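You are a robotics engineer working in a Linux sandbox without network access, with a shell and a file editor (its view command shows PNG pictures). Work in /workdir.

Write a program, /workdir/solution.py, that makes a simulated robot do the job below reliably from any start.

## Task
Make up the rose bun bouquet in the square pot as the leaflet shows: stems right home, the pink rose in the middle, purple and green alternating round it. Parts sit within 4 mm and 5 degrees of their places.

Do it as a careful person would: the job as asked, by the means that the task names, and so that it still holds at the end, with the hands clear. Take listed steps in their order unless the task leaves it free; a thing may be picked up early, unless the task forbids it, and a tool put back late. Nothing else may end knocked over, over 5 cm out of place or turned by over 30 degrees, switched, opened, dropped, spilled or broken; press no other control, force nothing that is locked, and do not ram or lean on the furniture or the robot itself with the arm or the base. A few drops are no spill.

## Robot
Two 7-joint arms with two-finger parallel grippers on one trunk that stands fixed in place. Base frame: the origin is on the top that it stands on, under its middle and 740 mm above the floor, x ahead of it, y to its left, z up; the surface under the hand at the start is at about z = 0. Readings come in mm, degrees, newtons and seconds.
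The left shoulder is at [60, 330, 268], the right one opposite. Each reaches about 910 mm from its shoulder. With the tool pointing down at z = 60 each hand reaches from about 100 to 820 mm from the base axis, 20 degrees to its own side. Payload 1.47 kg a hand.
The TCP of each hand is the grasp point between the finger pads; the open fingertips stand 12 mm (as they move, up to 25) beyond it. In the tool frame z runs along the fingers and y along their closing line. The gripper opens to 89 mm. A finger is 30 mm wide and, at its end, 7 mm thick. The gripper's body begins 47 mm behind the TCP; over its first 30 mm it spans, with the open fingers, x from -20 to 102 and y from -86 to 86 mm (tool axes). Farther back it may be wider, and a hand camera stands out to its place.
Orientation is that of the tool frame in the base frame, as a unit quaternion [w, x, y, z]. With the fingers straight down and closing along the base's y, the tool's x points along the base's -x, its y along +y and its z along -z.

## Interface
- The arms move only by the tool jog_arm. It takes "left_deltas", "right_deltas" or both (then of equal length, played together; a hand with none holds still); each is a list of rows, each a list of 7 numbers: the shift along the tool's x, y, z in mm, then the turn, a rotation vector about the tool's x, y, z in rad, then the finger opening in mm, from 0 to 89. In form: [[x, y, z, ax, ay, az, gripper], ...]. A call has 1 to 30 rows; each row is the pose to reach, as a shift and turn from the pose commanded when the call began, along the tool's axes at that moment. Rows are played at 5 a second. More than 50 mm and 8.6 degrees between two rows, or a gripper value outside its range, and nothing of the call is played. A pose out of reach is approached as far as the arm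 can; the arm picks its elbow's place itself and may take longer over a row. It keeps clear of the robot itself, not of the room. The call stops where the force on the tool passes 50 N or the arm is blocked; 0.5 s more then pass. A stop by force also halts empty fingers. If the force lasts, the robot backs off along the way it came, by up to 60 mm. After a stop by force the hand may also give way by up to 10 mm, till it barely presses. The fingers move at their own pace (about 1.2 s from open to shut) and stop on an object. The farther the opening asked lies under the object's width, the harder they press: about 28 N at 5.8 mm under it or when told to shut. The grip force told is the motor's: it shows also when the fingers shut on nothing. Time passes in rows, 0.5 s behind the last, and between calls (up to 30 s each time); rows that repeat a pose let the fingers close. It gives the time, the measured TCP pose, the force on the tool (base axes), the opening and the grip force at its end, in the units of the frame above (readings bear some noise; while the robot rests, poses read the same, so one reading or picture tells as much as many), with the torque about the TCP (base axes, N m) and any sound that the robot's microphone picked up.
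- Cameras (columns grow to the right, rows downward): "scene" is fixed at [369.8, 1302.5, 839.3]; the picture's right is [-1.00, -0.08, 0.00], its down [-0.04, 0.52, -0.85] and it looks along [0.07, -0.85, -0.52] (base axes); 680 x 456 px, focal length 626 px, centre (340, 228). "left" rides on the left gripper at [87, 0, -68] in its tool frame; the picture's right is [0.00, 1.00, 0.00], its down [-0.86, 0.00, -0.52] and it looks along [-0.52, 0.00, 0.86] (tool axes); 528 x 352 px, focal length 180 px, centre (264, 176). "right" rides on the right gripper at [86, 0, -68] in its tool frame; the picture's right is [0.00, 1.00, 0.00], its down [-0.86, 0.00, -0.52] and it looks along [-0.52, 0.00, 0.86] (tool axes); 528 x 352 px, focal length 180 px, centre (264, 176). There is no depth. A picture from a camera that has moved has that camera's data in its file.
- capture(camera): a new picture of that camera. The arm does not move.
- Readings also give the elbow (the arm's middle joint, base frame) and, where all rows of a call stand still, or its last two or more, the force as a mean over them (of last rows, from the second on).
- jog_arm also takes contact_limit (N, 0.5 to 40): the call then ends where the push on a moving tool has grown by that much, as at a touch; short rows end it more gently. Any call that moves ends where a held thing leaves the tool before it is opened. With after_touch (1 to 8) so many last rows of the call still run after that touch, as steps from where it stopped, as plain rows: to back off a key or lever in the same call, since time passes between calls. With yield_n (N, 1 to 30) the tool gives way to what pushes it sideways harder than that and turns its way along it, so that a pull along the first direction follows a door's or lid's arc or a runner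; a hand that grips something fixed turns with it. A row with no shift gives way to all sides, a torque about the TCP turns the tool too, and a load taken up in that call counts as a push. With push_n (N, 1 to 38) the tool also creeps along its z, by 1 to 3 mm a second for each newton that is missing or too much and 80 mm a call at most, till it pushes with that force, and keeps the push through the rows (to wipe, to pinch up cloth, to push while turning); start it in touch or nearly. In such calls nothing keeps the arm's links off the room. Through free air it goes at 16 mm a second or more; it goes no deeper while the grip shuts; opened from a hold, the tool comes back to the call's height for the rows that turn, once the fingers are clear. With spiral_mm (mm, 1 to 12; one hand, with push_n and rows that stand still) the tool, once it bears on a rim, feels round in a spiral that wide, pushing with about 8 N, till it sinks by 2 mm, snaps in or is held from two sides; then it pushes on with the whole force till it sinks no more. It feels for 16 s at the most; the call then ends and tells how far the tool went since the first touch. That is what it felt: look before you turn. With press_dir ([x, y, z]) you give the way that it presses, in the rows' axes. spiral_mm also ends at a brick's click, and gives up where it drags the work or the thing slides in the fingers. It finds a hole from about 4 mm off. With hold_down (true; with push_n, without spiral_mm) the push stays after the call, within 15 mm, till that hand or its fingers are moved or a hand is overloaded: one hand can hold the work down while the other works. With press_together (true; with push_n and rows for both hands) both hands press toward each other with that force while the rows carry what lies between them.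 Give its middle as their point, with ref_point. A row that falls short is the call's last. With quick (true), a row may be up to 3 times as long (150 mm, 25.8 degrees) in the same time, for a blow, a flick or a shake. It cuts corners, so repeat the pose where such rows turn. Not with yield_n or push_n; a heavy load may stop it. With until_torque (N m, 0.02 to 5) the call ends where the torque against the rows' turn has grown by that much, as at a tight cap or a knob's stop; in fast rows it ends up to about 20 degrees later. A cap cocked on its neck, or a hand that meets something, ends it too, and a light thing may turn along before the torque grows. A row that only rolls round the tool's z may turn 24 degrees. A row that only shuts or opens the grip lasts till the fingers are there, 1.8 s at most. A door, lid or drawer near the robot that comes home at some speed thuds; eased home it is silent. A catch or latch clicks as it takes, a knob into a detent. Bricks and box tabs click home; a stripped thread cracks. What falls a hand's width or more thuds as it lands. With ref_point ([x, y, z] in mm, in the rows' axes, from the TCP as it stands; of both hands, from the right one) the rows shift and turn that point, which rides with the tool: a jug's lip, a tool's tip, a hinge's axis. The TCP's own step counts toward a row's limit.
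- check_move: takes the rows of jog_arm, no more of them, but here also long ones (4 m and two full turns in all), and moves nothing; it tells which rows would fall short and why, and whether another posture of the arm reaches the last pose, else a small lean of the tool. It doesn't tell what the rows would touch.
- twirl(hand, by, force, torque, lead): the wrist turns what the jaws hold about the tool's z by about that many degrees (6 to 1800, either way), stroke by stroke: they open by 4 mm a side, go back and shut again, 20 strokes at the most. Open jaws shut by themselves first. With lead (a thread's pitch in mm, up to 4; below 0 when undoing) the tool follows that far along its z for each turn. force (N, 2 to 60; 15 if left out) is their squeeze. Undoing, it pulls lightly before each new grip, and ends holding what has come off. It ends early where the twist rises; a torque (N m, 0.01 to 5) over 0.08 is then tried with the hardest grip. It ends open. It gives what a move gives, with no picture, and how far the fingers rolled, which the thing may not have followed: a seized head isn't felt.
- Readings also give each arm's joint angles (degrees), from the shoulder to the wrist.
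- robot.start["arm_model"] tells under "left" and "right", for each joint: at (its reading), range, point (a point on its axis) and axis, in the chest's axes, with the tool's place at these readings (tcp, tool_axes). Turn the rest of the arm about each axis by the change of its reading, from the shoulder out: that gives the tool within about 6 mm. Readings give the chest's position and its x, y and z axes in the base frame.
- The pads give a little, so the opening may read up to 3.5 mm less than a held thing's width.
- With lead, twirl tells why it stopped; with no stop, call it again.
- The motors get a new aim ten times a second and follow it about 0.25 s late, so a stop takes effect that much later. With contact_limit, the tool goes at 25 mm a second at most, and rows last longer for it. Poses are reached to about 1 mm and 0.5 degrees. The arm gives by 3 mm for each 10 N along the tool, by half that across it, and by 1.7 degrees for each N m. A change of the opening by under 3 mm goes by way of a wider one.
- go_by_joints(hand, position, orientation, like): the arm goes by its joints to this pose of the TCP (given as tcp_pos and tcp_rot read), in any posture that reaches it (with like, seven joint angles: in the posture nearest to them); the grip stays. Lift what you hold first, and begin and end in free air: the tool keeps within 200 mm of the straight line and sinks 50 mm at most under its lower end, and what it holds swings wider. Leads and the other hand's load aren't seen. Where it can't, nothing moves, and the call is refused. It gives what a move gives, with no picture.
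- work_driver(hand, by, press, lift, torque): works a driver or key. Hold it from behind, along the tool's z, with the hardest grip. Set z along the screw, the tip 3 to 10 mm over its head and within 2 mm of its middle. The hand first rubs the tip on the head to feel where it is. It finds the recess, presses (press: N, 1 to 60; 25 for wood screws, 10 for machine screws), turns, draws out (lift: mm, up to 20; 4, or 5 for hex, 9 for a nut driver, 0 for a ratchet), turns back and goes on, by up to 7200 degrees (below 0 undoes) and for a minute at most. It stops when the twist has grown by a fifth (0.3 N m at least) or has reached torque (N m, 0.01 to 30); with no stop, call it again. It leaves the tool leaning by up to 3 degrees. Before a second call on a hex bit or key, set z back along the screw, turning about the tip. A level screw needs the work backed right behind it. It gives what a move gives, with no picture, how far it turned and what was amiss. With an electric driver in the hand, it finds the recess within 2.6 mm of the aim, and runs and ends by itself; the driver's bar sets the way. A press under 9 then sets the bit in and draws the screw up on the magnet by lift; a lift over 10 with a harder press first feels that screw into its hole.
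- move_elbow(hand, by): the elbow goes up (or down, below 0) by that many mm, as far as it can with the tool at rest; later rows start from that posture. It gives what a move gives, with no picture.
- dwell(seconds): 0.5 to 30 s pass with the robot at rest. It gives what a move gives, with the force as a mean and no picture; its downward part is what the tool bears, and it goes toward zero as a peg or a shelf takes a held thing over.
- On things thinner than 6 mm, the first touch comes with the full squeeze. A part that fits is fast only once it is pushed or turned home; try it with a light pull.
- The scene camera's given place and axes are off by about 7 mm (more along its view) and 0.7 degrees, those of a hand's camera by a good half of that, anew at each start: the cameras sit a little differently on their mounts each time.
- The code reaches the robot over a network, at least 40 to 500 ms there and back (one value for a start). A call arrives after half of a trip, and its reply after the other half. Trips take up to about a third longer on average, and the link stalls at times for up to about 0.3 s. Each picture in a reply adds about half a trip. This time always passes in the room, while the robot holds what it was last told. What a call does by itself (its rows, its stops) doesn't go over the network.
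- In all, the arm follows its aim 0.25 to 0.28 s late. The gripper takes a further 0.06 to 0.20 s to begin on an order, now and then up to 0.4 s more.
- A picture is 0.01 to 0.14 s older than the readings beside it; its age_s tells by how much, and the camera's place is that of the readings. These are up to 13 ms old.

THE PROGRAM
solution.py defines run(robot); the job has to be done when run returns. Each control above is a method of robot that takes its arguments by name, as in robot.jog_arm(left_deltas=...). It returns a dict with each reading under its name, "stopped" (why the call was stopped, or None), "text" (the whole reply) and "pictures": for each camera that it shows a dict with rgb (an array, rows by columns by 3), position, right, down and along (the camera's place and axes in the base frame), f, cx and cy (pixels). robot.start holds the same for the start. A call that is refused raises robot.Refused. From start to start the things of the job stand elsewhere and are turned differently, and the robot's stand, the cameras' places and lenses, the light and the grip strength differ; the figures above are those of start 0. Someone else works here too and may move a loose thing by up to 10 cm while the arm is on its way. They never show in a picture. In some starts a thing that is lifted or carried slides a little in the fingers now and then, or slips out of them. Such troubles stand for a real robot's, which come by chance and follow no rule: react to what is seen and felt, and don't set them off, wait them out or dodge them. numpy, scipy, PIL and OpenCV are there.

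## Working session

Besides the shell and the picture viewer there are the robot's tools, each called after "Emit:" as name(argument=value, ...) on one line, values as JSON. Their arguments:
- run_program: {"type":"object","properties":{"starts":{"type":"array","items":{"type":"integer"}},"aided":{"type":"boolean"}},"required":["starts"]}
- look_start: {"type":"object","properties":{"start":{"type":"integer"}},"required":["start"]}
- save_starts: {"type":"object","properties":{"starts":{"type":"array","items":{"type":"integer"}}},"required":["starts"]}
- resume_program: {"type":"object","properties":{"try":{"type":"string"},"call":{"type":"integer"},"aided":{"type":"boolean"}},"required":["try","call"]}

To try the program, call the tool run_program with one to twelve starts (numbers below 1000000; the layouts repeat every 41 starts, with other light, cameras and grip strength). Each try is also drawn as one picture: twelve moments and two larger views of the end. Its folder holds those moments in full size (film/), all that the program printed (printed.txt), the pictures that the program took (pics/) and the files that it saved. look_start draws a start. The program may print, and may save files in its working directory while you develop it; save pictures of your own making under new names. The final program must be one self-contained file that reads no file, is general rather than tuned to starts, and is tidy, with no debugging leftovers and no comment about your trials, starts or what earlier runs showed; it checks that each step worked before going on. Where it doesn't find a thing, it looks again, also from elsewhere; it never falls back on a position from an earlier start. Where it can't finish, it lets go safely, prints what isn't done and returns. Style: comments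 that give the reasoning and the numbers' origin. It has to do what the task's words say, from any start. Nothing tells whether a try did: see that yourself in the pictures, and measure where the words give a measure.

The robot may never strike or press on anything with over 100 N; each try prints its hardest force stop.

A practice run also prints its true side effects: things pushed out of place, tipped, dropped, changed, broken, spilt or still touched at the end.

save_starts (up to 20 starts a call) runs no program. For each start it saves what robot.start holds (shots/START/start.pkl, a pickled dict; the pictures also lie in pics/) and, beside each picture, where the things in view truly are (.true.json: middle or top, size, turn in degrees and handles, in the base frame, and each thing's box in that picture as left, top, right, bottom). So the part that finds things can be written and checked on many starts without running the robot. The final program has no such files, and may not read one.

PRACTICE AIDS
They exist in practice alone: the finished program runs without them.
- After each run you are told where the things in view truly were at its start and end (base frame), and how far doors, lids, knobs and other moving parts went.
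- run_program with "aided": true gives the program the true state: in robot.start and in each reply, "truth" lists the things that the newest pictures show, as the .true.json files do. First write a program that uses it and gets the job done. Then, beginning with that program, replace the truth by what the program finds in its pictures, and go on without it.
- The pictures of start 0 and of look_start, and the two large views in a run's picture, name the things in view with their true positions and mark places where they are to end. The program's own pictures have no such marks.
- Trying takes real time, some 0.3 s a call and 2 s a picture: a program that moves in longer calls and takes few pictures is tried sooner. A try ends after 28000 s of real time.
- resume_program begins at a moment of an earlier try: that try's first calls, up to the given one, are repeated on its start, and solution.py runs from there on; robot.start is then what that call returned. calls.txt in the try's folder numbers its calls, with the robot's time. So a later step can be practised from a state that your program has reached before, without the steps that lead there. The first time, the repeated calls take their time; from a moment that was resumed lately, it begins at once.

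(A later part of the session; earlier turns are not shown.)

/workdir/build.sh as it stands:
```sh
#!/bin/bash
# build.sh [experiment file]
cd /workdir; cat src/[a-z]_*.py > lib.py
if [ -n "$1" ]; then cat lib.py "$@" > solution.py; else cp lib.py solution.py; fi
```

```bash
cd /workdir && cat src/h_hand.py src/j_room.py
```

```text
# ------------------------------------------------------------------ moving

# About how far each joint carries the arm's outer parts in a radian, in units of 500 mm; ways are
# checked every 0.03 of these, which is less than the room that is kept round the hand.
SWEEP, CHECK_STEP = np.array([1.3, 1.3, 1, 1, 0.5, 0.5, 0.25]), 0.03


def passable(a, b, free):
    q = np.linspace(a, b, 3 + int(dist(a * SWEEP, b * SWEEP) / CHECK_STEP))[1:-1]
    return free(q[len(q) // 8::6]).all() and free(q).all()


def grow_trees(ends, aims, free, rounds=70, steps=12):
    """A chain of postures between the ends, or None.

    A tree grows from each end, toward random postures and toward the other tree, till they meet.
    """
    nodes, parents = [end[None] for end in ends], [[-1], [-1]]

    def branch(side, k):
        return [] if k < 0 else [nodes[side][k]] + branch(side, parents[side][k])

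    for count, side in product(range(rounds), (0, 1)):
        tree, other = cKDTree(nodes[side] * SWEEP), nodes[1 - side]
        # Of the other tree's newest nodes, those that are nearest.
        newest = np.arange(len(other))[-20:]
        joins = newest[np.argsort(tree.query(other[newest] * SWEEP)[0])[:4]]
        goals = np.vstack([other[joins], aims(16, min(0.3 + 0.03 * count, 1.2))])
        far, start = tree.query(goals * SWEEP)
        share = np.minimum(np.outer(CHECK_STEP / np.maximum(far, 1e-6), np.arange(1, steps + 1)), 1)
        q = nodes[side][start, None] + share[..., None] * (goals - nodes[side][start])[:, None]
        got = np.cumprod(free(q.reshape(-1, 7)).reshape(-1, steps), 1).sum(1)
        for k, join in enumerate(joins):
            if got[k] == steps and passable(q[k, -1], goals[k], free):
                way = branch(side, start[k])[::-1] + branch(1 - side, join)
                return way[::-1] if side else way
        grown = np.flatnonzero(got > 1)
        nodes[side] = np.vstack([nodes[side], q[grown, got[grown] - 1]])
        parents[side] += list(start[grown])
    return None


class Hand:
    """One arm with its gripper and camera."""

    def __init__(self, robot, name, room):
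        self.robot, self.name, self.room = robot, name, room
        self.arm = Arm(robot.start, name)
        self.camera = Camera(robot.start["pictures"][name], robot.start[name + "_tcp_pos"])
        self.other = None
        self.part = self.grasp = None  # what it holds, and how
        self.bias = np.eye(4)  # the pose that this part seems to have, in the frame of the one that it has
        self.shunned = []  # postures that it failed to get to
        self.mishaps = []  # places where it failed to take a part
        self.read(robot.start)
        self.opening = min(self.width, OPEN)

    def read(self, reply):
        w, x, y, z = reply[self.name + "_tcp_rot"]
        self.T = pose(reply[self.name + "_tcp_pos"], Rotation.from_quat([x, y, z, w]).as_matrix())
        self.q = np.radians(reply[self.name + "_joint angles"])
        self.width = reply[self.name + "_width"]
        self.squeeze = reply[self.name + "_finger_force"]
        if self.part:
            self.part.T = self.T @ inverse(self.grasp.T)

    @property
    def load(self):
        """Balls of what it holds, in the tool frame."""
        return carry_balls(inverse(self.grasp.T), self.part.balls) if self.part else np.zeros((0, 4))

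    def grips(self, grasp):
        """Whether the fingers bear on something as wide as that grasp takes."""
        return self.squeeze > 3 and abs(self.width - grasp.width) < 3.5

    def look(self):
        picture = self.robot.capture(camera=self.name)["pictures"][self.name]
        body = [self.arm.balls(self.q)[0, :14], self.other.shape(self.other.q), MAST_BALLS,
                self.arm.column_balls, self.other.arm.column_balls]
        return View(picture, self.camera, self.foreground(), np.vstack(body))

    def blank_view(self):
        """A view that tells what this camera can see past its own fingers and their load."""
        return View(self.robot.start["pictures"][self.name], self.camera, self.foreground())

    def foreground(self):
        load = [carry(inverse(self.grasp.T), piece) for piece in self.part.shape] if self.part else []
        return hand_outline(self.width) + load

    def balls(self):
        return np.vstack([hand_balls(self.width), self.load])

    def shape(self, q):
        """The larger balls of this arm and its hand in a posture."""
        hand = hand_balls(OPEN)
        hand = np.vstack([hand[hand[:, 3] > 6], [(0, y, -5, 22) for y in (-48, 48)]])
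        return np.vstack([self.arm.balls(q)[0], carry_balls(self.arm.forward(q)[0], hand)])

    def body(self):
        """This arm as obstacles for the other."""
        return self.arm.column + [Balls(self.shape(self.q) + [0, 0, 0, 12])]

    def shoulder(self):
        """What of this arm cannot make way for the other."""
        return self.arm.column + [Cylinder(pose(self.arm.foot), 205, 450, 105)]

    def link_clearance(self, q, balls, solids):
        """For postures q: how clear the links are of the solids, and the hand (balls) of its own arm."""
        links, hand = self.arm.balls(q), carry_balls(self.arm.forward(q), balls)
        return np.minimum(clearance(links, solids), self.arm.own_clearance(links, hand))

    def clearances(self, q, balls, solids):
        """For postures q: the clearance of the hand (balls), and that of the links."""
        return clearance(carry_balls(self.arm.forward(q), balls), solids), self.link_clearance(q, balls, solids)

    def obstacles(self, *but):
        return self.room.solids(self.part, *but) + self.other.body()

    def cost(self, q):
        """How little the arm likes postures: those that are awkward, far off, have failed, or tip a heavy load."""
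        failed = sum(np.abs(q - bad).max(1) < 0.3 for bad in self.shunned)
        return (self.arm.awkwardness(q) + 0.03 * np.abs(q - self.q).sum(1) + 6 * failed
                + 30 * np.maximum(self.load_tilt(q) - 10 * DEG, 0))

    def load_tilt(self, q):
        """How far a heavy load is tipped in these postures."""
        if self.part and self.part.heavy:
            return angle_between((self.arm.forward(q) @ inverse(self.grasp.T))[:, :3, 2], UP)
        return np.zeros(len(q))

    def righted(self, q):
        """Postures near q in which the load hangs plumb."""
        T = self.arm.forward(q)
        load = frame(UP, (T @ inverse(self.grasp.T))[:, :3, 0])
        return self.arm.track(pose(T[:, :3, 3], load @ self.grasp.T[:3, :3]), q)[0]

    def jog(self, poses, opening=None, **options):
        """Play the poses as rows. Returns why the call was stopped, or None."""
        if opening is not None:
            self.opening = float(np.clip(opening, 0, OPEN))
        steps = inverse(self.T) @ np.array(poses)
        rows = np.c_[steps[:, :3, 3], turn_of(steps[:, :3, :3]), np.full(len(steps), self.opening)]
        try:
            reply = self.robot.jog_arm(**{self.name + "_deltas": rows.tolist()}, **options)
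        except self.robot.Refused as refusal:
            raise Trouble(f"a move of the {self.name} hand was refused: {refusal}")
        self.read(reply)
        return reply["stopped"]

    def line(self, goal, step=25.0, **options):
        """Go straight to the pose. Returns why the call was stopped, or None."""
        start = self.T
        shift, spin = goal[:3, 3] - start[:3, 3], turn_of(goal[:3, :3] @ start[:3, :3].T)
        n = int(np.clip(np.ceil(max(np.linalg.norm(shift) / step, np.linalg.norm(spin) / 0.1)), 1, 30))
        share = np.arange(1, n + 1)[:, None] / n
        return self.jog(pose(start[:3, 3] + share * shift, turn(share * spin) @ start[:3, :3]), **options)

    def reach(self, goal, step=25.0, **options):
        """Go straight to the pose, and make sure of being there."""
        stopped = self.line(goal, step, **options)
        miss = inverse(goal) @ self.T
        if stopped or np.linalg.norm(miss[:3, 3]) > 5 or np.linalg.norm(turn_of(miss[:3, :3])) > 2.5 * DEG:
            raise Trouble(f"the {self.name} hand fell short ({stopped or 'out of reach'})")

    def grip(self, opening):
        """Move the fingers and wait for them."""
        self.jog([self.T] * 2, opening)

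    def press(self, direction, force, **options):
        """Creep that way till the push has that force."""
        self.jog([self.T] * 10, push_n=force, press_dir=(direction @ self.T[:3, :3]).tolist(), **options)

    def free_test(self, ends, solids):
        """A function that tells which postures may be passed through on the way between the two ends."""
        balls = self.balls()
        tips = self.arm.forward(ends)[:, :3, 3]
        # What the arm seems to touch at either end is reckoned apart, or that would excuse other touches.
        body = np.concatenate([self.arm.balls(ends), carry_balls(self.arm.forward(ends), balls)], 1)
        touched = [solid for solid in solids if clearance(body, [solid]).min() < 3]
        groups = [[solid] for solid in touched] + [[solid for solid in solids if solid not in touched]]

        def room(q, T):
            links, hand = self.arm.balls(q), carry_balls(T, balls)
            return (np.array([clearance(hand, group, 26) for group in groups]),
                    np.array([clearance(links, group, 26) for group in groups] + [self.arm.own_clearance(links, hand)]))

        hand_room, link_room = (gaps[:, None] for gaps in room(ends, self.arm.forward(ends)))
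        most_tilt = max(self.load_tilt(ends).max() + 5 * DEG, 22 * DEG)

        def free(q):
            # 25 mm round the hand and 10 round the links, but no more than the ends have while near them.
            T = self.arm.forward(q)
            hand, links = room(q, T)
            away = dist(T[:, None, :3, 3], tips) + 60 * np.abs(q[:, None] - ends).max(2)
            return ((hand > np.minimum((hand_room - 1.5 + 0.12 * away).min(2), 25)).all(0)
                    & (links > np.minimum((link_room - 3 + 0.03 * away).min(2), 10)).all(0)
                    & (self.load_tilt(q) < most_tilt))

        return free

    def route(self, goal, solids):
        """Postures that lead to the goal by straight moves of the joints, clear of the solids."""
        ends = np.array([self.q, goal])
        free = self.free_test(ends, solids)

        def aims(count, spread):
            # Near the straight way at first. Leaning back lifts the hand and draws it in.
            q = ends[0] + rng.uniform(-0.2, 1.2, (count, 1)).clip(0, 1) * (ends[1] - ends[0])
            q += spread * rng.normal(size=q.shape) * [1, 0.8, 0.5, 0.8, 1, 1, 1]
            q[:, 1] = np.maximum(q[:, 1] - spread * rng.uniform(0, 1, count), -MOST_LEAN)
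            q = self.righted(q) if self.part and self.part.heavy else q
            return np.clip(q, self.arm.low + 0.12, self.arm.high - 0.12)

        rng = self.room.rng
        way = ends if passable(*ends, free) else grow_trees(ends, aims, free)
        if way is None:
            raise Hitch(f"no free way for the {self.name} arm")
        # Cut the corners, from either end.
        for _ in range(2):
            kept = [way[0]]
            while len(way) > 1:
                way = way[next((k for k in range(len(way) - 1, 1, -1) if passable(way[0], way[k], free)), 1):]
                kept.append(way[0])
            way = kept[::-1]
        return way[1:]

    def legs(self, a, b):
        """Split a move of the joints till each leg keeps well within go_by_joints' bounds."""
        tips = self.arm.forward(np.linspace(a, b, 13))[:, :3, 3]
        if (dist(tips, np.linspace(tips[0], tips[-1], 13)).max() < 110
                and tips[:, 2].min() > min(tips[0, 2], tips[-1, 2]) - 30):
            return [b]
        return self.legs(a, (a + b) / 2) + self.legs((a + b) / 2, b)

    def go(self, goal):
        """Bring the arm into the posture by a free way."""
        if np.abs(goal - self.q).max() < 0.3 * DEG:
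            return
        try:
            for _ in range(4):
                way = self.route(goal, self.obstacles())
                legs = [leg for a, b in zip([self.q, *way], way) for leg in self.legs(a, b)]
                # The robot has the last word on its elbow; where that ends up elsewhere, the way is planned anew.
                for leg in legs[:-1]:
                    self.swing(leg)
                    if np.ptp(self.arm.balls(np.array([leg, self.q])), axis=0).max() > 20:
                        break
                else:
                    return self.swing(goal)
            raise Hitch(f"the {self.name} arm does not keep to its way")
        except Hitch:
            self.shunned.append(goal)
            raise

    def swing(self, q, halvings=3):
        """One straight move of the joints; one that is refused as a whole often passes in parts."""
        T = self.arm.forward(q)[0]
        x, y, z, w = Rotation.from_matrix(T[:3, :3]).as_quat().tolist()
        try:
            reply = self.robot.go_by_joints(hand=self.name, position=T[:3, 3].tolist(),
                                            orientation=[w, x, y, z], like=np.degrees(q).tolist())
        except self.robot.Refused as refusal:
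            if not halvings:
                raise Hitch(f"a move of the {self.name} arm was refused: {refusal}")
            self.swing((self.q + q) / 2, halvings - 1)
            return self.swing(q, halvings - 1)
        self.read(reply)
        if reply["stopped"]:
            raise Trouble(f"the {self.name} arm was stopped: {reply['stopped']}")

    def go_to_best(self, q, cost):
        """Go to the cheapest of the postures that is clear and can be got to; tells which, or None."""
        if not len(q):
            return None
        hand, links = self.clearances(q, self.balls(), self.obstacles())
        clear = np.flatnonzero((hand > 25) & (links > 15))
        for k in clear[np.argsort(cost[clear])][:4]:
            try:
                self.go(q[k])
                return k
            except Hitch:
                continue
        return None


# ------------------------------------------------------------------ looking

class Room:
    """What is known of the surroundings, and the looking that finds it out."""

    def __init__(self, robot):
        self.hands = [Hand(robot, name, self) for name in HANDS]
        self.hands[0].other, self.hands[1].other = self.hands[::-1]
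        self.feet = np.array([hand.arm.foot for hand in self.hands])
        self.rng = np.random.default_rng(0)
        self.corners, self.walls, self.stock, self.views = None, [], None, []

    def solids(self, *but):
        # Till they are found, things may stand anywhere; the tallest, a plant, is 300 mm high.
        things = self.stock.solids(*but) if self.stock else [Blanket(300, self.feet)]
        return [TABLE] + MAST + self.walls + things

    def survey(self):
        """Find all things from high up; where one is missing, look from more places."""
        first = self.stock is None
        for hand in self.hands:
            self.rise(hand)
        self.views = self.first_look() if first else []
        for more in (10 if first else 14, 8, 8):
            self.stock = None
            self.look_round(more)
            if first:
                calibrate(self.views)
                self.corners, self.walls = find_table(self.views, self.feet)
            self.stock = Stock(self.views, self.corners, self.feet)
            if not self.stock.missing():
                return

    def rise(self, hand):
        """Bring the empty hand up over everything, straight up as far as that way is free."""
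        T = shifted(hand.T, np.outer(np.arange(0, max(400 - hand.T[2, 3], 1), 15), UP))
        q, free = hand.arm.track(T, np.tile(hand.q, (len(T), 1)))
        if self.stock:
            gap = np.minimum(*hand.clearances(q, hand.balls(), hand.obstacles()))
            free &= gap > min(gap[0] - 2, 10)
        steps = np.cumprod(free).sum()
        if steps > 1:
            hand.line(T[steps - 1], 30)
        if self.stock and hand.T[2, 3] < 350:
            self.make_way(hand, [])
        hand.grip(OPEN)

    def first_look(self):
        """Turn each wrist round: that shows the table and the walls, with the arms still."""
        views = []
        for hand in self.hands:
            for roll in np.radians([135, 45, -45, -135]) * (1 if hand.q[6] > 0 else -1):
                with suppress(Hitch):
                    hand.go(np.r_[hand.q[:6], roll])
                    views.append(hand.look())
        self.corners, self.walls = find_table(views, self.feet)
        return views

    def high_postures(self, hand, spots):
        """Poses and postures with the fingers pointing down, high over the spots."""
        n = len(spots)
        T = pose(spots + UP * self.rng.uniform(355, 420, (n, 1)),
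                 frame(np.tile(-UP, (n, 1)), heading(self.rng.uniform(0, 2 * np.pi, n))))
        T = T[hand.arm.in_reach(T)]
        index, q = hand.arm.postures(T, 1)
        return T[index], q

    def look_round(self, more):
        """Add views from high up, each where it shows most of what has been seen least."""
        cells = plan_grid(self.corners.min(0), self.corners.max(0), 50).reshape(-1, 3)
        cells = cells[on_table(self.corners, cells, 10) & (dist(cells[:, None], self.feet).min(1) < 900)]

        def worth(view, points):
            return view.sees(points) * np.minimum(1, (520 / dist(points, view.eye)) ** 4)

        stations = {}
        for hand in self.hands:
            view = hand.blank_view()
            T, q = self.high_postures(hand, self.rng.choice(cells, 300))
            stations[hand] = q, np.array([worth(view, carry(view.tool @ back, cells)) for back in inverse(T)])
        for _ in range(more):
            cover = sum((worth(view, cells) for view in self.views), np.zeros(len(cells)))
            # Each camera needs seven views or so to be calibrated.
            gain = {hand: shows @ np.exp(-cover / 1.5) / (1 + hand.cost(q) / 3)
                    * (1 + (sum(view.camera is hand.camera for view in self.views) < 7))
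                    for hand, (q, shows) in stations.items()}
            for hand in sorted(self.hands, key=lambda hand: -gain[hand].max()):
                k = hand.go_to_best(stations[hand][0], -gain[hand])
                if k is not None:
                    self.views.append(hand.look())
                    stations[hand][1][k] = 0
                    break

    def make_way(self, hand, places):
        """Take this arm up, and out of the way that the other needs to work at the places."""
        shoulder = hand.other.arm.foot + 450 * UP
        lanes = [np.linspace(place + 350 * UP, end, 8) for place in places for end in (place, shoulder)]
        lanes = [Balls(np.c_[lane, np.zeros(len(lane))]) for lane in lanes]

        def crowding(q):
            balls = np.array([hand.shape(posture) for posture in q])
            return (330 - clearance(balls[:, 8:], lanes, 330)) / 30

        n = 150
        spots = hand.arm.foot + heading(self.rng.uniform(0, 2 * np.pi, n)) * self.rng.uniform(300, 480, (n, 1))
        q = self.high_postures(hand, spots)[1]
        cost = crowding(q) + hand.cost(q)
        if hand.T[2, 3] < 350 or crowding([hand.q])[0] > 1.5:
            hand.go_to_best(q, cost)

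    def free_hand(self, part):
        """The hand that is best placed to look at the part; the other makes way for it."""
        hand = min(self.hands, key=lambda hand: dist(hand.T[:3, 3], part.centre)
                   + 3 * max(dist(hand.arm.foot, part.centre) - 650, 0))
        self.make_way(hand.other, [part.centre])
        return hand

    def view_of(self, hand, part, earlier=()):
        """A close picture in which the part is in plain sight, from another side than the earlier ones."""
        n, marks, view = 500, carry(part.T, part.marks), hand.blank_view()
        aim = marks.mean(0)
        R = frame(-UP + self.rng.normal(0, 0.4, (n, 3)) * (1, 1, 0), heading(self.rng.uniform(0, 2 * np.pi, n)))
        # The part is to appear in the middle of the picture's upper half, which the fingers leave free.
        ray = np.c_[self.rng.uniform(-0.6, 0.6, n), self.rng.uniform(-0.55, 0, n), np.ones(n)]
        far = self.rng.uniform(170, 330, n)
        T = pose(aim - (R @ carry(CAMERA, unit(ray) * far[:, None])[..., None])[..., 0], R)
        keep = hand.arm.in_reach(T) & (clearance(carry_balls(T, hand.balls()), hand.obstacles()) > 27)
        index, q = hand.arm.postures(T[keep], 1)
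        T, far = T[keep][index], far[keep][index]
        eyes = carry(T, CAMERA[:3, 3])
        rays = marks[:, None] + unit(eyes[:, None] - marks)[:, :, None] * np.geomspace(8, 160, 8)[:, None]
        rays = np.concatenate([rays, 0 * rays[..., :1]], 3).reshape(-1, 8, 4)
        seen = (clearance(rays, self.solids(part, hand.part), 1) > 0).reshape(-1, len(marks))
        seen &= view.sees(carry(view.tool @ inverse(T), marks))
        cost = 8 * (1 - seen.mean(1)) + far / 80 + 0.5 * hand.cost(q) + 0.1 * np.abs(q - hand.q).sum(1)
        if isinstance(part, Pot):  # at a slant it is seen against the glare on the wood, or other white things
            cost += 15 * np.maximum(angle_between(eyes - aim, UP) - 25 * DEG, 0)
        for other in earlier:
            cost += 4 * np.maximum(1 - angle_between(eyes - aim, other.eye - aim) / (55 * DEG), 0)
        if hand.go_to_best(q, cost) is None:
            raise Hitch(f"the {hand.name} hand cannot get a look at the {part.name}")
        return hand.look()

    def two_views(self, hand, part, earlier=()):
        """The earlier close pictures of a part, and two more."""
        views = list(earlier)
        for _ in range(2):
            views.append(self.view_of(hand, part, views))
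        return views

    def seek(self, part, views):
        """Fit a part to close pictures. From afar its direction may have been misjudged, so others are tried."""
        stock = self.stock
        standing = isinstance(part, (Pot, Holder)) and part.tilt < 2 * DEG
        result = stock.fit(part, views, SLIDING if standing else ANY_WAY)
        if isinstance(part, Stem) and part.seat is None and result.share < 0.75:
            guesses = [result.T] + stalk_guesses(views, carry(part.T, 106 * UP), STEM_LENGTH,
                                                 stock.pieces(part), stock.rack)
            return max((stock.fit(part, views, ANY_WAY, T=T) for T in guesses), key=lambda r: r.seen * r.share)
        if isinstance(part, Rose) and len(views) > 2:
            turned = np.vstack([[np.eye(4)], Rose.tumbles]) @ pose(-part.middle * UP)
            others = (stock.fit(part, views, ANY_WAY, reaches=(5, 3, 2), T=T)
                      for T in pose(part.moved_to(result.T).centre) @ turned)
            return max([result, *others], key=lambda r: r.share + stock.rose_credit(part.moved_to(r.T), views))
        return result

    def measure(self, part, views):
        """Correct a part's pose from close pictures."""
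        result = self.seek(part, views)
        if result.share < GOOD_SHARE + 0.1 * part.roughness:
            self.stock.keep_off(part)
            raise Trouble(f"the {part.name} is not where it was")
        self.stock.put_at(part, result.T)

    def study(self, hand, part):
        """Measure a part's pose, and those of its loose neighbours, from close pictures."""
        views = self.two_views(hand, part)
        result = self.seek(part, views)
        in_doubt = abs(result.share - GOOD_SHARE) < 0.15
        if isinstance(part, Rose):
            # One that stands upright in the open shows nine tenths of its outline, and has a credit of 0.3.
            in_doubt = (part.tilt > 35 * DEG or result.share < 0.87
                        or self.stock.rose_credit(part.moved_to(result.T), views) < 0.22)
        if in_doubt:
            with suppress(Hitch):
                views = self.two_views(hand, part, views)
        self.measure(part, views)
        for other in self.stock.parts:
            if other not in (part, hand.part) and other.seat is None and dist(other.centre, part.centre) < 130:
                result = self.stock.fit(other, views, SLIDING)
                if result.share > 0.6 and result.seen > 130:
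                    self.stock.put_at(other, result.T)

    def has_moved(self, part, view):
        """Whether one picture shows that the part has left its place; None if it shows too little of it.

        The bouquet moves as one, so any of its smooth parts that is seen in place vouches for it.
        """
        witnesses = [part] if part.seat is None else [
            other for other in self.stock.parts if other.seat is not None and not other.roughness]
        moved = None
        for witness in witnesses:
            result = self.stock.fit(witness, [view], SLIDING)
            if result.seen >= 40:
                # One picture alone may be 2.5 mm off.
                shift = dist(witness.moved_to(result.T).centre, witness.centre)
                moved = bool(result.share < GOOD_SHARE or shift > 4 + witness.roughness)
                if not moved:
                    break
        return moved
```

```bash
cd /workdir && cat src/k_plan.py; cat final.py
```

```text
# ------------------------------------------------------------------ planning a transfer

# Straight moves: toward a part, up with it, and away from it; and how high over its place it stops for a last look.
APPROACH, LIFT, RETREAT, HOVER = 70.0, 90.0, 60.0, 12.0

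# A straight way in and out again: the tool's pose at contact, the fingers' opening when they are
# off the part, the posture in which the way in begins, and the shift that leads out.
Stroke = namedtuple("Stroke", "cost hand grasp T opening q way_out")
NO_STROKE = Stroke(np.inf, *[None] * 6)


def cheapest(strokes):
    return min(strokes, key=lambda stroke: stroke.cost, default=NO_STROKE)


def best_stroke(hand, grasp, T, opening, legs, solids):
    """The best of the tool poses T, each with its straight legs (shift, balls, balls at its far end).

    The first leg is the way in, the second the way out; a third leads to a bend in the way in.
    """
    gap = np.where(hand.arm.in_reach(T), FAR, 0)
    for count, (shift, balls, far_balls) in enumerate(legs):
        for share in (0, 0.12, 0.3, 0.5, 0.75, 1):
            live = gap > 2
            at = carry_balls(shifted(T, share * shift)[live], far_balls if share > 0.7 else balls)
            # The far ends are where free moves begin, and those are less exact.
            gap[live] = np.minimum(gap[live], clearance(at, solids, 15) - 5 * share ** 2 * (count < 2))
    index, q = hand.arm.postures(T[gap > 2], 3 if (gap > 2).sum() > 8 else 8)
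    if not len(q):
        return NO_STROKE
    index = np.flatnonzero(gap > 2)[index]
    ends, worst = [], 0
    for shift, balls, _ in legs:
        at = q
        for share in (0, 0.5, 1):
            at, reached = hand.arm.track(shifted(T, share * shift)[index], at)
            link_gap = hand.link_clearance(at, balls, solids)
            cost = hand.cost(at) + 30 / np.maximum(link_gap, 1)
            worst = np.maximum(worst, np.where(reached & (link_gap > 8), cost, np.inf))
        ends.append(at)
    # Gaps beyond 8 mm are well over what the pictures and the arm can be off by.
    cost = worst + 12 / np.minimum(gap[index], 8)
    k = cost.argmin()
    if cost[k] == np.inf:
        return NO_STROKE
    return Stroke(cost[k], hand, grasp, T[index[k]], opening, ends[0][k],
                  np.broadcast_to(legs[1][0], (len(T), 3))[index[k]])


def plan_pick(hand, part, grasp, solids):
    """Come in along the fingers, shut them, and lift: straight up, or from under something, back as well."""
    T = part.T @ part.symmetry @ grasp.T
    back = -T[:, :3, 2]
    held = hand_balls(grasp.width)
    loaded = np.vstack([held, carry_balls(inverse(grasp.T), part.balls)])
    if part.tilt < 35 * DEG:  # it may stand in a hole or a cup
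        ways = [(18, part.T[:3, 2], 0), (9, part.T[:3, 2], 1.5)] + [(9, back, 2)] * isinstance(part, Rose)
    else:
        ways = [(18, UP, 0), (9, UP, 1.5), (9, back, 2)]
    for play, way_out, cost in ways:
        wide = hand_balls(grasp.width + play)
        stroke = best_stroke(hand, grasp, T, grasp.width + play,
                             [(APPROACH * back, wide, wide), (LIFT * way_out, held, loaded)], solids)
        if stroke.hand:
            cost += 2 * sum(dist(place, part.centre) < 30 for place in hand.mishaps)
            return stroke._replace(cost=stroke.cost + cost + grasp.cost)
    return NO_STROKE


def plan_put(hand, part, grasp, goal, way_in, solids):
    """Bring the part to the goal through the places way_in beside it, open a little, and draw back along the fingers."""
    T = goal @ part.symmetry @ grasp.T
    held, wide = hand_balls(grasp.width), hand_balls(grasp.width + 9)
    loaded = np.vstack([held, carry_balls(inverse(grasp.T), part.balls)])
    legs = [(way_in[0], held, loaded), (-RETREAT * T[:, :3, 2], wide, wide)] + [(at, held, held) for at in way_in[1:]]
    return best_stroke(hand, grasp, T, grasp.width + 9, legs, solids)


# A place in the bouquet: the part that takes the new one up, and the new one's pose in its frame.
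Place = namedtuple("Place", "base offset")
# What to do with a part: pick it so, then fit it to the place or (rest not None) lay it down so.
Plan = namedtuple("Plan", "cost part pick place rest")
NO_PLAN = Plan(np.inf, *[None] * 4)


def plan_fit(hand, part, grasp, place, solids):
    goal = place.base.T @ place.offset @ pose(part.spare * UP)
    axis = goal[:3, 2]
    stroke = plan_put(hand, part, grasp, goal, [part.entry * axis], solids)
    if stroke.hand or axis[2] > 0.99:
        return stroke
    # Where the place leans toward something, the part comes straight down till it is just over it.
    bend = (part.depth + HOVER) * axis
    stroke = plan_put(hand, part, grasp, goal, [bend + (part.entry - part.depth - HOVER) * UP, bend], solids)
    return stroke._replace(cost=stroke.cost + 1)


def plan_lay(hand, part, grasp, rest, solids, short=5.0):
    """Laying down ends by touch, so the plan may stop short by that much."""
    return plan_put(hand, part, grasp, shifted(rest, short * UP), [LIFT * UP], solids)


def plan_slide(room, pot):
    """Slide the empty pot away from an arm's column, if a cup would come too near it for a hand to fit between.

    A hand needs 150 mm from the column's axis. The pot goes 40 mm, so it stays within 5 cm of its place.
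    """
    def elbow_room(shift):
        cups = carry(shifted(pot.T, shift) @ IN_POT @ STEM_SEATS, STEM_LENGTH * UP)
        return dist(cups[:, None, :2], room.feet[:, :2]).min()

    if elbow_room(0) > 150:
        return NO_STROKE
    sides = carry(pot.T, np.vstack([np.linspace(*carry(T, [(50, -50, z), (50, 50, z)]), 8)
                                    for T in QUARTERS for z in (15, 45, 85)]))
    solids = room.stock.solids(pot) + room.walls + MAST
    for shift in sorted(ring(40, 0, 24), key=elbow_room, reverse=True)[:7]:
        if gaps_at(np.vstack([sides + shift / 2, sides + shift]), solids).min() > 5:
            hand = min(room.hands, key=lambda hand: dist(hand.arm.foot, pot.centre))
            wide, held = hand_balls(25), hand_balls(3)
            return cheapest(best_stroke(hand, grasp, pot.T @ pot.symmetry @ grasp.T, 25,
                                        [(APPROACH * UP, wide, wide), (shift, held, held)], hand.obstacles(pot))
                            for grasp in pot.grasps)
    return NO_STROKE


def resting_poses(room, part):
    """Poses in which the part could be laid down in the open."""
    spots = room.stock.free_spots(part, 40 if isinstance(part, Rose) else 85)
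    spots = spots[np.abs(dist(spots[:, None], room.feet).min(1) - 420) < 220]
    for k in range(200 * bool(len(spots))):
        spot = spots[int(len(spots) * room.rng.uniform() ** 3)]
        yield pose(spot, turn(UP * room.rng.uniform(0, 2 * np.pi))) @ part.rests[k * len(part.rests) // 200]


def plan_relay(room, part, picks, fits, solids):
    """Lay the part down so that it can be picked again for one of the fits (strokes), by either hand.

    Failing that, and as a last resort, it is laid anyhow in the open, from where a second such move will do it.
    """
    plans, makeshift = [], NO_PLAN
    for rest in resting_poses(room, part):
        laid = part.moved_to(rest)
        second = min((fit.cost + plan_pick(fit.hand, laid, fit.grasp, solids(fit.hand, part)).cost
                      for fit in fits if room.stock.ready(laid)), default=np.inf)
        for pick in picks * bool(second < np.inf or not makeshift.part):
            put = plan_lay(pick.hand, part, pick.grasp, rest, solids(pick.hand, part))
            if put.hand:
                plan = Plan(pick.cost + put.cost + min(second, 1000), part, pick, None, rest)
                if second < np.inf:
                    plans.append(plan)
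                else:
                    makeshift = plan
                break
        if len(plans) >= 6:
            break
    return min(plans, key=lambda plan: plan.cost, default=makeshift)


def plan_transfer(room, parts, places, hands, solids):
    """The next thing to do toward getting one of the parts into one of the places.

    The hardest place goes first, while there is a choice of parts for it.
    """
    fits = [[plan_fit(hand, parts[0], grasp, place, solids(hand, *parts)) for hand in room.hands
             for grasp in parts[0].grasps if grasp.exact] for place in places]
    place, fits = max(zip(places, fits), key=lambda pair: np.nan_to_num(cheapest(pair[1]).cost, posinf=0))
    fits = sorted((fit for fit in fits if fit.cost < np.inf), key=lambda fit: fit.cost + fit.grasp.cost)
    direct = [Plan(pick.cost + fit.cost, part, pick, place, None)
              for part in parts if room.stock.ready(part)
              for fit in fits if fit.hand in hands
              for pick in [plan_pick(fit.hand, part, fit.grasp, solids(fit.hand, part))] if pick.hand]
    best = min(direct, key=lambda plan: plan.cost, default=NO_PLAN)
    # A transfer without any difficulty costs about 5.
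    if best.cost < 12 or not fits:
        return best
    picks = {part: sorted((plan_pick(hand, part, grasp, solids(hand, part)) for hand in hands
                           for grasp in part.grasps), key=lambda pick: pick.cost) for part in parts}
    for part in sorted(parts, key=lambda part: picks[part][0].cost):
        relay = plan_relay(room, part, [pick for pick in picks[part][:5] if pick.cost < np.inf],
                           fits[:3], solids) if picks[part][0].cost < np.inf else NO_PLAN
        if relay.cost < best.cost + 3:
            return relay._replace(place=place)
    return best


# final.py run... : end state of aided runs, from the last truth entries
import sys,pickle,numpy as np
np.set_printoptions(suppress=True,precision=1,linewidth=200)
for run in sys.argv[1:]:
    s,L=pickle.load(open(f'runs/{run}/log.pkl','rb')); T={}
    for k,r in L:
        if isinstance(r,str): continue
        tr=r.get('truth') or []
        for t in tr:
            if any(w in t['name'] for w in ('gift','holder','cupped','rose')):
                for key in [key for key in T if key[0]==t['name'] and np.linalg.norm(np.subtract(T[key]['centre'],t['centre']))<25]: del T[key]
                T[t['name'],tuple(t['centre'])]=t
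    P=[t for t in T.values() if 'gift' in t['name']][-1]; H=[t for t in T.values() if 'holder' in t['name']][-1]
    a=np.radians(H['yaw']); R=np.array([[np.cos(a),np.sin(a),0],[-np.sin(a),np.cos(a),0],[0,0,1]])
    o=[f"holder {R@np.subtract(H['centre'],P['centre'])} yaw {(H['yaw']-P['yaw']+45)%90-45:.1f} tilt {H['tilt']}"]
    for t in T.values():
        d=R@np.subtract(t['centre'],H['centre'])
        if t['centre'][2]>100 and np.hypot(*d[:2])<90 and 'holder' not in t['name'] and (t['centre'][2]<125 if 'cupped' in t['name'] else t['centre'][2]<225):
            r=np.hypot(*d[:2]); an=np.degrees(np.arctan2(d[1],d[0]))
            o.append(f"{t['name'][:3]} r{r:.1f} side{r*np.radians(an%90-45) if r>20 else 0:.1f} z{t['centre'][2]:.1f} t{t['tilt']}")
    print(run,' | '.join(o))
```

```bash
cd /workdir && cat src/m_job.py
```

```text
# ------------------------------------------------------------------ the job

# The task allows 4 mm; the pictures measure to about 1 mm.
TOLERANCE = 3.0
MOST_SETBACKS, MOST_IN_A_ROW, MOST_TRANSFERS = 30, 12, 70


class Job:
    def __init__(self, robot):
        self.room = Room(robot)
        self.pot_slid = False

    @property
    def stock(self):
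        return self.room.stock

    def next_step(self):
        """The leaflet's first step that is not done: the name of the part wanted, and its places."""
        stock = self.stock
        if not stock.begun:
            return "holder", [Place(pot, IN_POT) for pot in stock.named("pot")]
        stems = [stock.taken(seat) for seat in STEM_SEATS]
        if not all(stems):
            return "stem", [Place(stock.holder, seat) for seat, stem in zip(STEM_SEATS, stems) if not stem]
        roses = [stock.taken(seat @ IN_CUP) for seat in STEM_SEATS]
        for colour in ("green", "purple"):
            # Colours alternate: the next cup must not have this one, nor the opposite cup the other.
            places = [Place(stems[k], IN_CUP) for k in range(4) if not roses[k] and all(
                (rose.colour == colour) == ((k - i) % 2 == 0) for i, rose in enumerate(roses) if rose)]
            if places:
                return colour + " rose", places
        return None if stock.taken(ON_TOP) else ("pink rose", [Place(stock.holder, ON_TOP)])

    def transfer(self, name, places):
        """Fit one such part, or lay one out so that it can be fitted next."""
        room = self.room
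        parts = [part for part in self.stock.named(name) if part.seat is None]
        if not parts or not places:
            raise Trouble(f"the {name if places else 'pot'} is not to be found")
        if isinstance(places[0].base, Pot):
            self.slide_pot(places[0].base)
        # One that sits badly in its place is put right before anything else.
        for part, place in product(parts, places):
            if dist(part.centre, carry(place.base.T @ place.offset, part.middle * UP)) < 35:
                parts, places = [part], [place]
                break
        # For the first choice the other arm counts as out of the way, but for its shoulder.
        plan = plan_transfer(room, parts, places, room.hands,
                             lambda hand, *but: room.solids(*but) + hand.other.shoulder())
        if not plan.part:
            # From afar, a part may seem more hemmed in than it is.
            for part in parts:
                room.study(room.free_hand(part), part)
            raise Hitch(f"there is no way to get a {name} into its place")
        hand, part, base = plan.pick.hand, plan.part, plan.place.base
        room.make_way(hand.other, [part.centre, base.centre] + ([] if plan.rest is None else [plan.rest[:3, 3]]))
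        hand.mishaps.append(part.centre)  # till it has the part
        hand.grip(OPEN)
        if isinstance(base, Pot):
            room.study(hand, base)
        room.study(hand, part)
        plan = plan_transfer(room, [part], [plan.place], [hand], lambda h, *but: (
            h.obstacles(*but) if h is hand else room.solids(*but) + hand.shoulder()))
        if not plan.part:
            raise Hitch(f"seen from close by, the {hand.name} hand cannot take the {name}")
        self.pick(part, plan.pick)
        hand.mishaps.pop()
        if plan.rest is None:
            self.fit(hand, plan.place)
        else:
            self.lay_down(hand, plan.rest)

    def slide_pot(self, pot):
        """Get the empty pot clear of the arms' columns, where there is need and room for that."""
        room = self.room
        if self.pot_slid or not plan_slide(room, pot).hand:
            return
        room.study(room.free_hand(pot), pot)
        stroke = plan_slide(room, pot)
        if stroke.hand:
            room.make_way(stroke.hand.other, [pot.centre])
            self.take_hold(pot, stroke)
            self.pot_slid = True
            try:
                # It drags with about 8 N.
                stroke.hand.line(shifted(stroke.hand.T, stroke.way_out), 4, contact_limit=18)
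            finally:
                self.let_go(stroke.hand)

    def take_hold(self, part, stroke):
        hand, grasp = stroke.hand, stroke.grasp
        hand.grip(stroke.opening)
        hand.go(stroke.q)
        entry = hand.T
        try:
            # Someone may move it up to the last moment, so it is looked at before and after the way in.
            if self.room.has_moved(part, hand.look()):
                raise Hitch(f"the {part.name} has shifted")
            hand.reach(stroke.T, 5, contact_limit=8)
            if self.room.has_moved(part, hand.look()):
                raise Hitch(f"the {part.name} has shifted")
            hand.grip(grasp.width - part.squeeze)
            if part.roughness:
                # How wide it is depends on how its petals lie.
                if hand.squeeze < 9:
                    hand.grip(hand.opening - 3.5)
                grasp = grasp._replace(width=np.clip(hand.width, grasp.width - 4, grasp.width + 2))
            if not hand.grips(grasp):
                raise Trouble(f"the fingers shut to {hand.width:.0f} mm, which is not the {part.name}")
        except Trouble:
            hand.shunned.append(stroke.q)
            hand.grip(stroke.opening)
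            hand.line(entry)
            raise
        # The fingers have centred it between them.
        off = carry(inverse(hand.T), stroke.T[:3, 3])[1]
        hand.part, hand.grasp = part, grasp._replace(T=inverse(part.T) @ hand.T @ pose([0, off, 0]))
        hand.bias = np.eye(4)

    def pick(self, part, stroke):
        hand = stroke.hand
        self.take_hold(part, stroke)
        if part.roughness:
            # The turn of its petals makes it seem up to 5 mm off; that is noted before it can slide.
            view = hand.look()
            hand.bias = hand.grasp.T @ inverse(view.tool) @ self.fit_load(hand, view)[1].T
        hand.reach(shifted(hand.T, stroke.way_out), 12)
        self.watch_load(hand)

    def fit_load(self, hand, view):
        """The pose in which the held part should appear in the hand's own picture, and the fit to that picture."""
        T = view.tool @ inverse(hand.grasp.T) @ hand.bias
        # Nothing comes between the camera and what the fingers hold.
        bare = View(view.picture, view.camera)
        # A long part may have swung round the line between the fingertips.
        tips, fits = view.tool @ pose((finger_tip(hand.width) - 8) * UP), []
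        for swing in [0] if hand.part.roughness else sorted(range(-60, 61, 10), key=abs):
            start = tips @ pose(R=turn([0, swing * DEG, 0])) @ inverse(tips) @ T
            fits.append(self.stock.fit(hand.part, [bare], IN_FINGERS, view.tool[:3, :3], T=start, held=True))
            if fits[-1].share > 0.7:
                break
        return T, max(fits, key=lambda result: result.seen * result.share ** 2)

    def watch_load(self, hand, least=0.0):
        """Take a picture, and see in it how the part lies in the fingers now. Returns the view.

        A shift, or a swing of its lower end, by less than least (mm) is put down to the picture.
        """
        part, view = hand.part, hand.look()
        expected, result = self.fit_load(hand, view)
        if not hand.grips(hand.grasp) or result.share < GOOD_SHARE:
            raise Trouble(f"the {part.name} has slipped")
        shift = max(dist(part.moved_to(result.T).centre, part.moved_to(expected).centre),
                    part.middle * angle_between(result.T[:3, 2], expected[:3, 2]))
        if shift > max(least, 1.6 * part.roughness):
            part.T = result.T @ inverse(hand.bias)
            hand.grasp = hand.grasp._replace(T=inverse(part.T) @ view.tool)
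        return view

    def stroke_to(self, hand, place):
        stroke = plan_fit(hand, hand.part, hand.grasp, place, hand.obstacles())
        if not stroke.hand:
            raise Hitch(f"as it is held, the {hand.part.name} cannot be fitted")
        return stroke

    def fit(self, hand, place):
        """Put the held part into its place, right home."""
        room, stock, part = self.room, self.stock, hand.part
        root = stock.holder if stock.begun else place.base
        # Stop high over the place first, to see that the pot still stands there.
        q = self.stroke_to(hand, place).q
        heights = np.array([120, 80, 40])
        q, reached = hand.arm.track(shifted(hand.arm.forward(q), np.outer(heights, UP)), np.tile(q, (3, 1)))
        hand.go_to_best(q[reached], -heights[reached])
        in_doubt = room.has_moved(root, self.watch_load(hand)) is not False
        for go in range(3):
            was = root.centre
            if in_doubt:
                room.study(hand, root)
            # One picture may raise a false alarm; it is not heeded again once two have shown that nothing moved.
            if self.insert(hand, place, root if go == 0 or dist(was, root.centre) > TOLERANCE else None):
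                break
            in_doubt = True
        else:
            raise Trouble(f"the {part.name} does not go into its place")
        self.let_go(hand)
        part.checked = False
        if isinstance(part, Holder):
            part.T = root.T @ place.offset
            stock.seat(part, np.eye(4))
            stock.seat(root, inverse(IN_POT))
        else:
            stock.seat(part, place.base.seat @ place.offset)

    def insert(self, hand, place, watched):
        """One go at the place, given up if the watched part is seen to have moved.

        Tells whether the held part is home; if not, it has been drawn back.
        """
        part, stroke = hand.part, self.stroke_to(hand, place)
        hand.go(stroke.q)
        entry = hand.T
        # The part's turn about its own axis stays as planned while the rest is corrected.
        seat = stroke.T @ inverse(stroke.grasp.T) @ pose(-part.spare * UP)
        # How far the part is from the camera is known least well, so a miss is most likely this way.
        across = unit(np.cross(stroke.T[:3, 1], seat[:3, 2]))

        def over(height, aside=0.0):
            return shifted(seat @ pose(height * UP) @ hand.grasp.T, aside * across)

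        def short():
            if not hand.grips(hand.grasp):
                raise Trouble(f"the {part.name} has slipped")
            return carry(inverse(seat), part.T[:3, 3])[2]

        home = False
        try:
            if hand.line(over(part.depth + HOVER), 5, contact_limit=6):
                return False
            view = self.watch_load(hand, 2.5)
            if watched and self.room.has_moved(watched, view):
                return False
            for aside in (0, 3, -3):
                hand.reach(over(part.depth + 6, aside))
                if not hand.line(over(-8, aside), 3, contact_limit=4):
                    return False
                if short() < max(part.depth - 8, part.spare + 1):
                    break
                hand.reach(over(part.depth + 6, aside))
            else:
                return False
            if isinstance(part, Stem) or short() > part.spare + 2:
                hand.press(-seat[:3, 2], part.push)
            home = -6 < short() < part.spare + 5
            return home
        finally:
            if not home:
                if carry(inverse(seat), part.T[:3, 3])[2] < part.depth + HOVER:
                    hand.line(over(part.depth + HOVER), 12)
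                hand.line(entry, 12)

    def let_go(self, hand):
        opening, hand.part = hand.width + 9, None
        hand.grip(opening)
        hand.line(hand.T @ pose(-RETREAT * UP), 12)

    def lay_down(self, hand, rest=None):
        """Lay the held part down in that pose, or else wherever there is room."""
        part = hand.part

        def strokes(rests, short):
            found = (plan_lay(hand, part, hand.grasp, rest, hand.obstacles(), short) for rest in rests)
            return (stroke for stroke in found if stroke.hand)

        # If the fingers reach lower than the part, they touch down first and it drops the last bit.
        for short in (5, 15, 30):
            stroke = cheapest(strokes([] if rest is None else [rest], short))
            if not stroke.hand:
                self.room.make_way(hand.other, [part.centre])
                stroke = cheapest(islice(strokes(resting_poses(self.room, part), short), 6))
            if stroke.hand:
                break
        else:
            raise Hitch(f"there is no room to lay the {part.name} down")
        hand.go(stroke.q)
        with suppress(Trouble):
            self.watch_load(hand)
        rest = shifted(stroke.T @ inverse(stroke.grasp.T), -short * UP)
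        hand.line(shifted(rest @ hand.grasp.T, -6 * UP), 4, contact_limit=4)
        if not hand.grips(hand.grasp):
            raise Trouble(f"the {part.name} has slipped")
        self.let_go(hand)
        self.stock.put_at(part, rest)

    def inspect(self):
        """See from close by that each fitted part sits in its place; one that does not counts as loose."""
        room, stock = self.room, self.stock
        # A stem that bears a rose is judged by the rose, and the pot by the holder.
        fitted = [part for part in stock.parts if part.seat is not None and not isinstance(part, Pot)
                  and not (isinstance(part, Stem) and stock.taken(part.seat @ IN_CUP))]

        def misplaced(part, result):
            # A rose that is down in its cup is held to its place by the wall, with 2.5 mm of play,
            # and its petals make it seem up to 2.5 mm further off.
            off = carry(inverse(part.T), part.moved_to(result.T).centre) - part.middle * UP
            return (result.share < GOOD_SHARE or abs(off[2]) > TOLERANCE + part.roughness
                    or np.hypot(*off[:2]) > TOLERANCE + 2 * part.roughness or result.T[:3, 2] @ part.T[:3, 2] < 0.99)

        for _ in range(len(fitted)):
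            part = next((part for part in fitted if not part.checked), None)
            if not part:
                return
            hand = room.free_hand(part)
            # What looks amiss from two sides is looked at from two more before it is believed.
            views = []
            for _ in range(2):
                views = room.two_views(hand, part, views)
                room.measure(stock.holder, views)
                result = stock.fit(part, views, ANY_WAY)
                if not misplaced(part, result):
                    break
            else:
                result = room.seek(part, views)
                if result.share < GOOD_SHARE:
                    raise Trouble(f"the {part.name} is not in its place")
                stock.unseat(part, result.T)
                raise Hitch(f"the {part.name} does not sit right")
            part.checked = True
            # Whatever else looks disturbed in these pictures gets a look of its own.
            for other in fitted:
                if other is not part:
                    result = stock.fit(other, views, ANY_WAY)
                    if result.seen > 100:
                        other.checked = not misplaced(other, result)

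    def free_hands(self):
        """Lay down what is still held; what has slipped out has to be found again."""
        for hand in self.room.hands:
            if hand.part:
                hand.grip(hand.opening)
                if hand.grips(hand.grasp):
                    self.lay_down(hand)
                else:
                    self.stock.parts.remove(hand.part)
                    hand.part = None
                    raise Trouble(f"the {hand.name} hand has lost its load")

    def work(self):
        """Do the leaflet's steps till all are done, or the setbacks are too many."""
        stale, setbacks, in_a_row = True, 0, 0
        for _ in range(MOST_TRANSFERS):
            try:
                self.free_hands()
                if stale:
                    self.room.survey()
                    stale = False
                self.inspect()
                step = self.next_step()
                if not step:
                    return True
                self.transfer(*step)
                in_a_row = 0
            except (Trouble, ValueError, IndexError) as trouble:
                # The last two come from pictures that show nothing to compute with.
                print(f"Setback: {trouble}.")
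                setbacks, in_a_row = setbacks + 1, in_a_row + 1
                stale |= not isinstance(trouble, Hitch) or in_a_row % 3 == 0
                if setbacks == MOST_SETBACKS or in_a_row == MOST_IN_A_ROW:
                    break
        return False

    def leave(self):
        """Let go of everything and take the hands up."""
        for hand in self.room.hands:
            with suppress(Trouble):
                if hand.part and hand.grips(hand.grasp):
                    with suppress(Trouble):
                        self.lay_down(hand)
                if hand.part:
                    # There is no better place than right under the hand.
                    hand.line(shifted(hand.T, -hand.T[2, 3] * UP), contact_limit=4)
                    self.let_go(hand)
                self.room.rise(hand)

    def open_points(self):
        """The parts that have not been seen to sit in their places."""
        parts = self.stock.parts if self.stock else []
        left = {name: count - sum(part.name == name and part.seat is not None for part in parts)
                for name, count in KIT.items() if name != "pot"}
        return [f"{count} x {name}" for name, count in left.items() if count] or ["the last inspection"]


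def run(robot):
    job = Job(robot)
    done = job.work()
    job.leave()
    print("The bouquet is made up." if done else "Not done: " + ", ".join(job.open_points()) + ".")
```

```bash
cd /workdir && ./build.sh dev.py && python3 -c "import solution"
```

```text
(no output)
```

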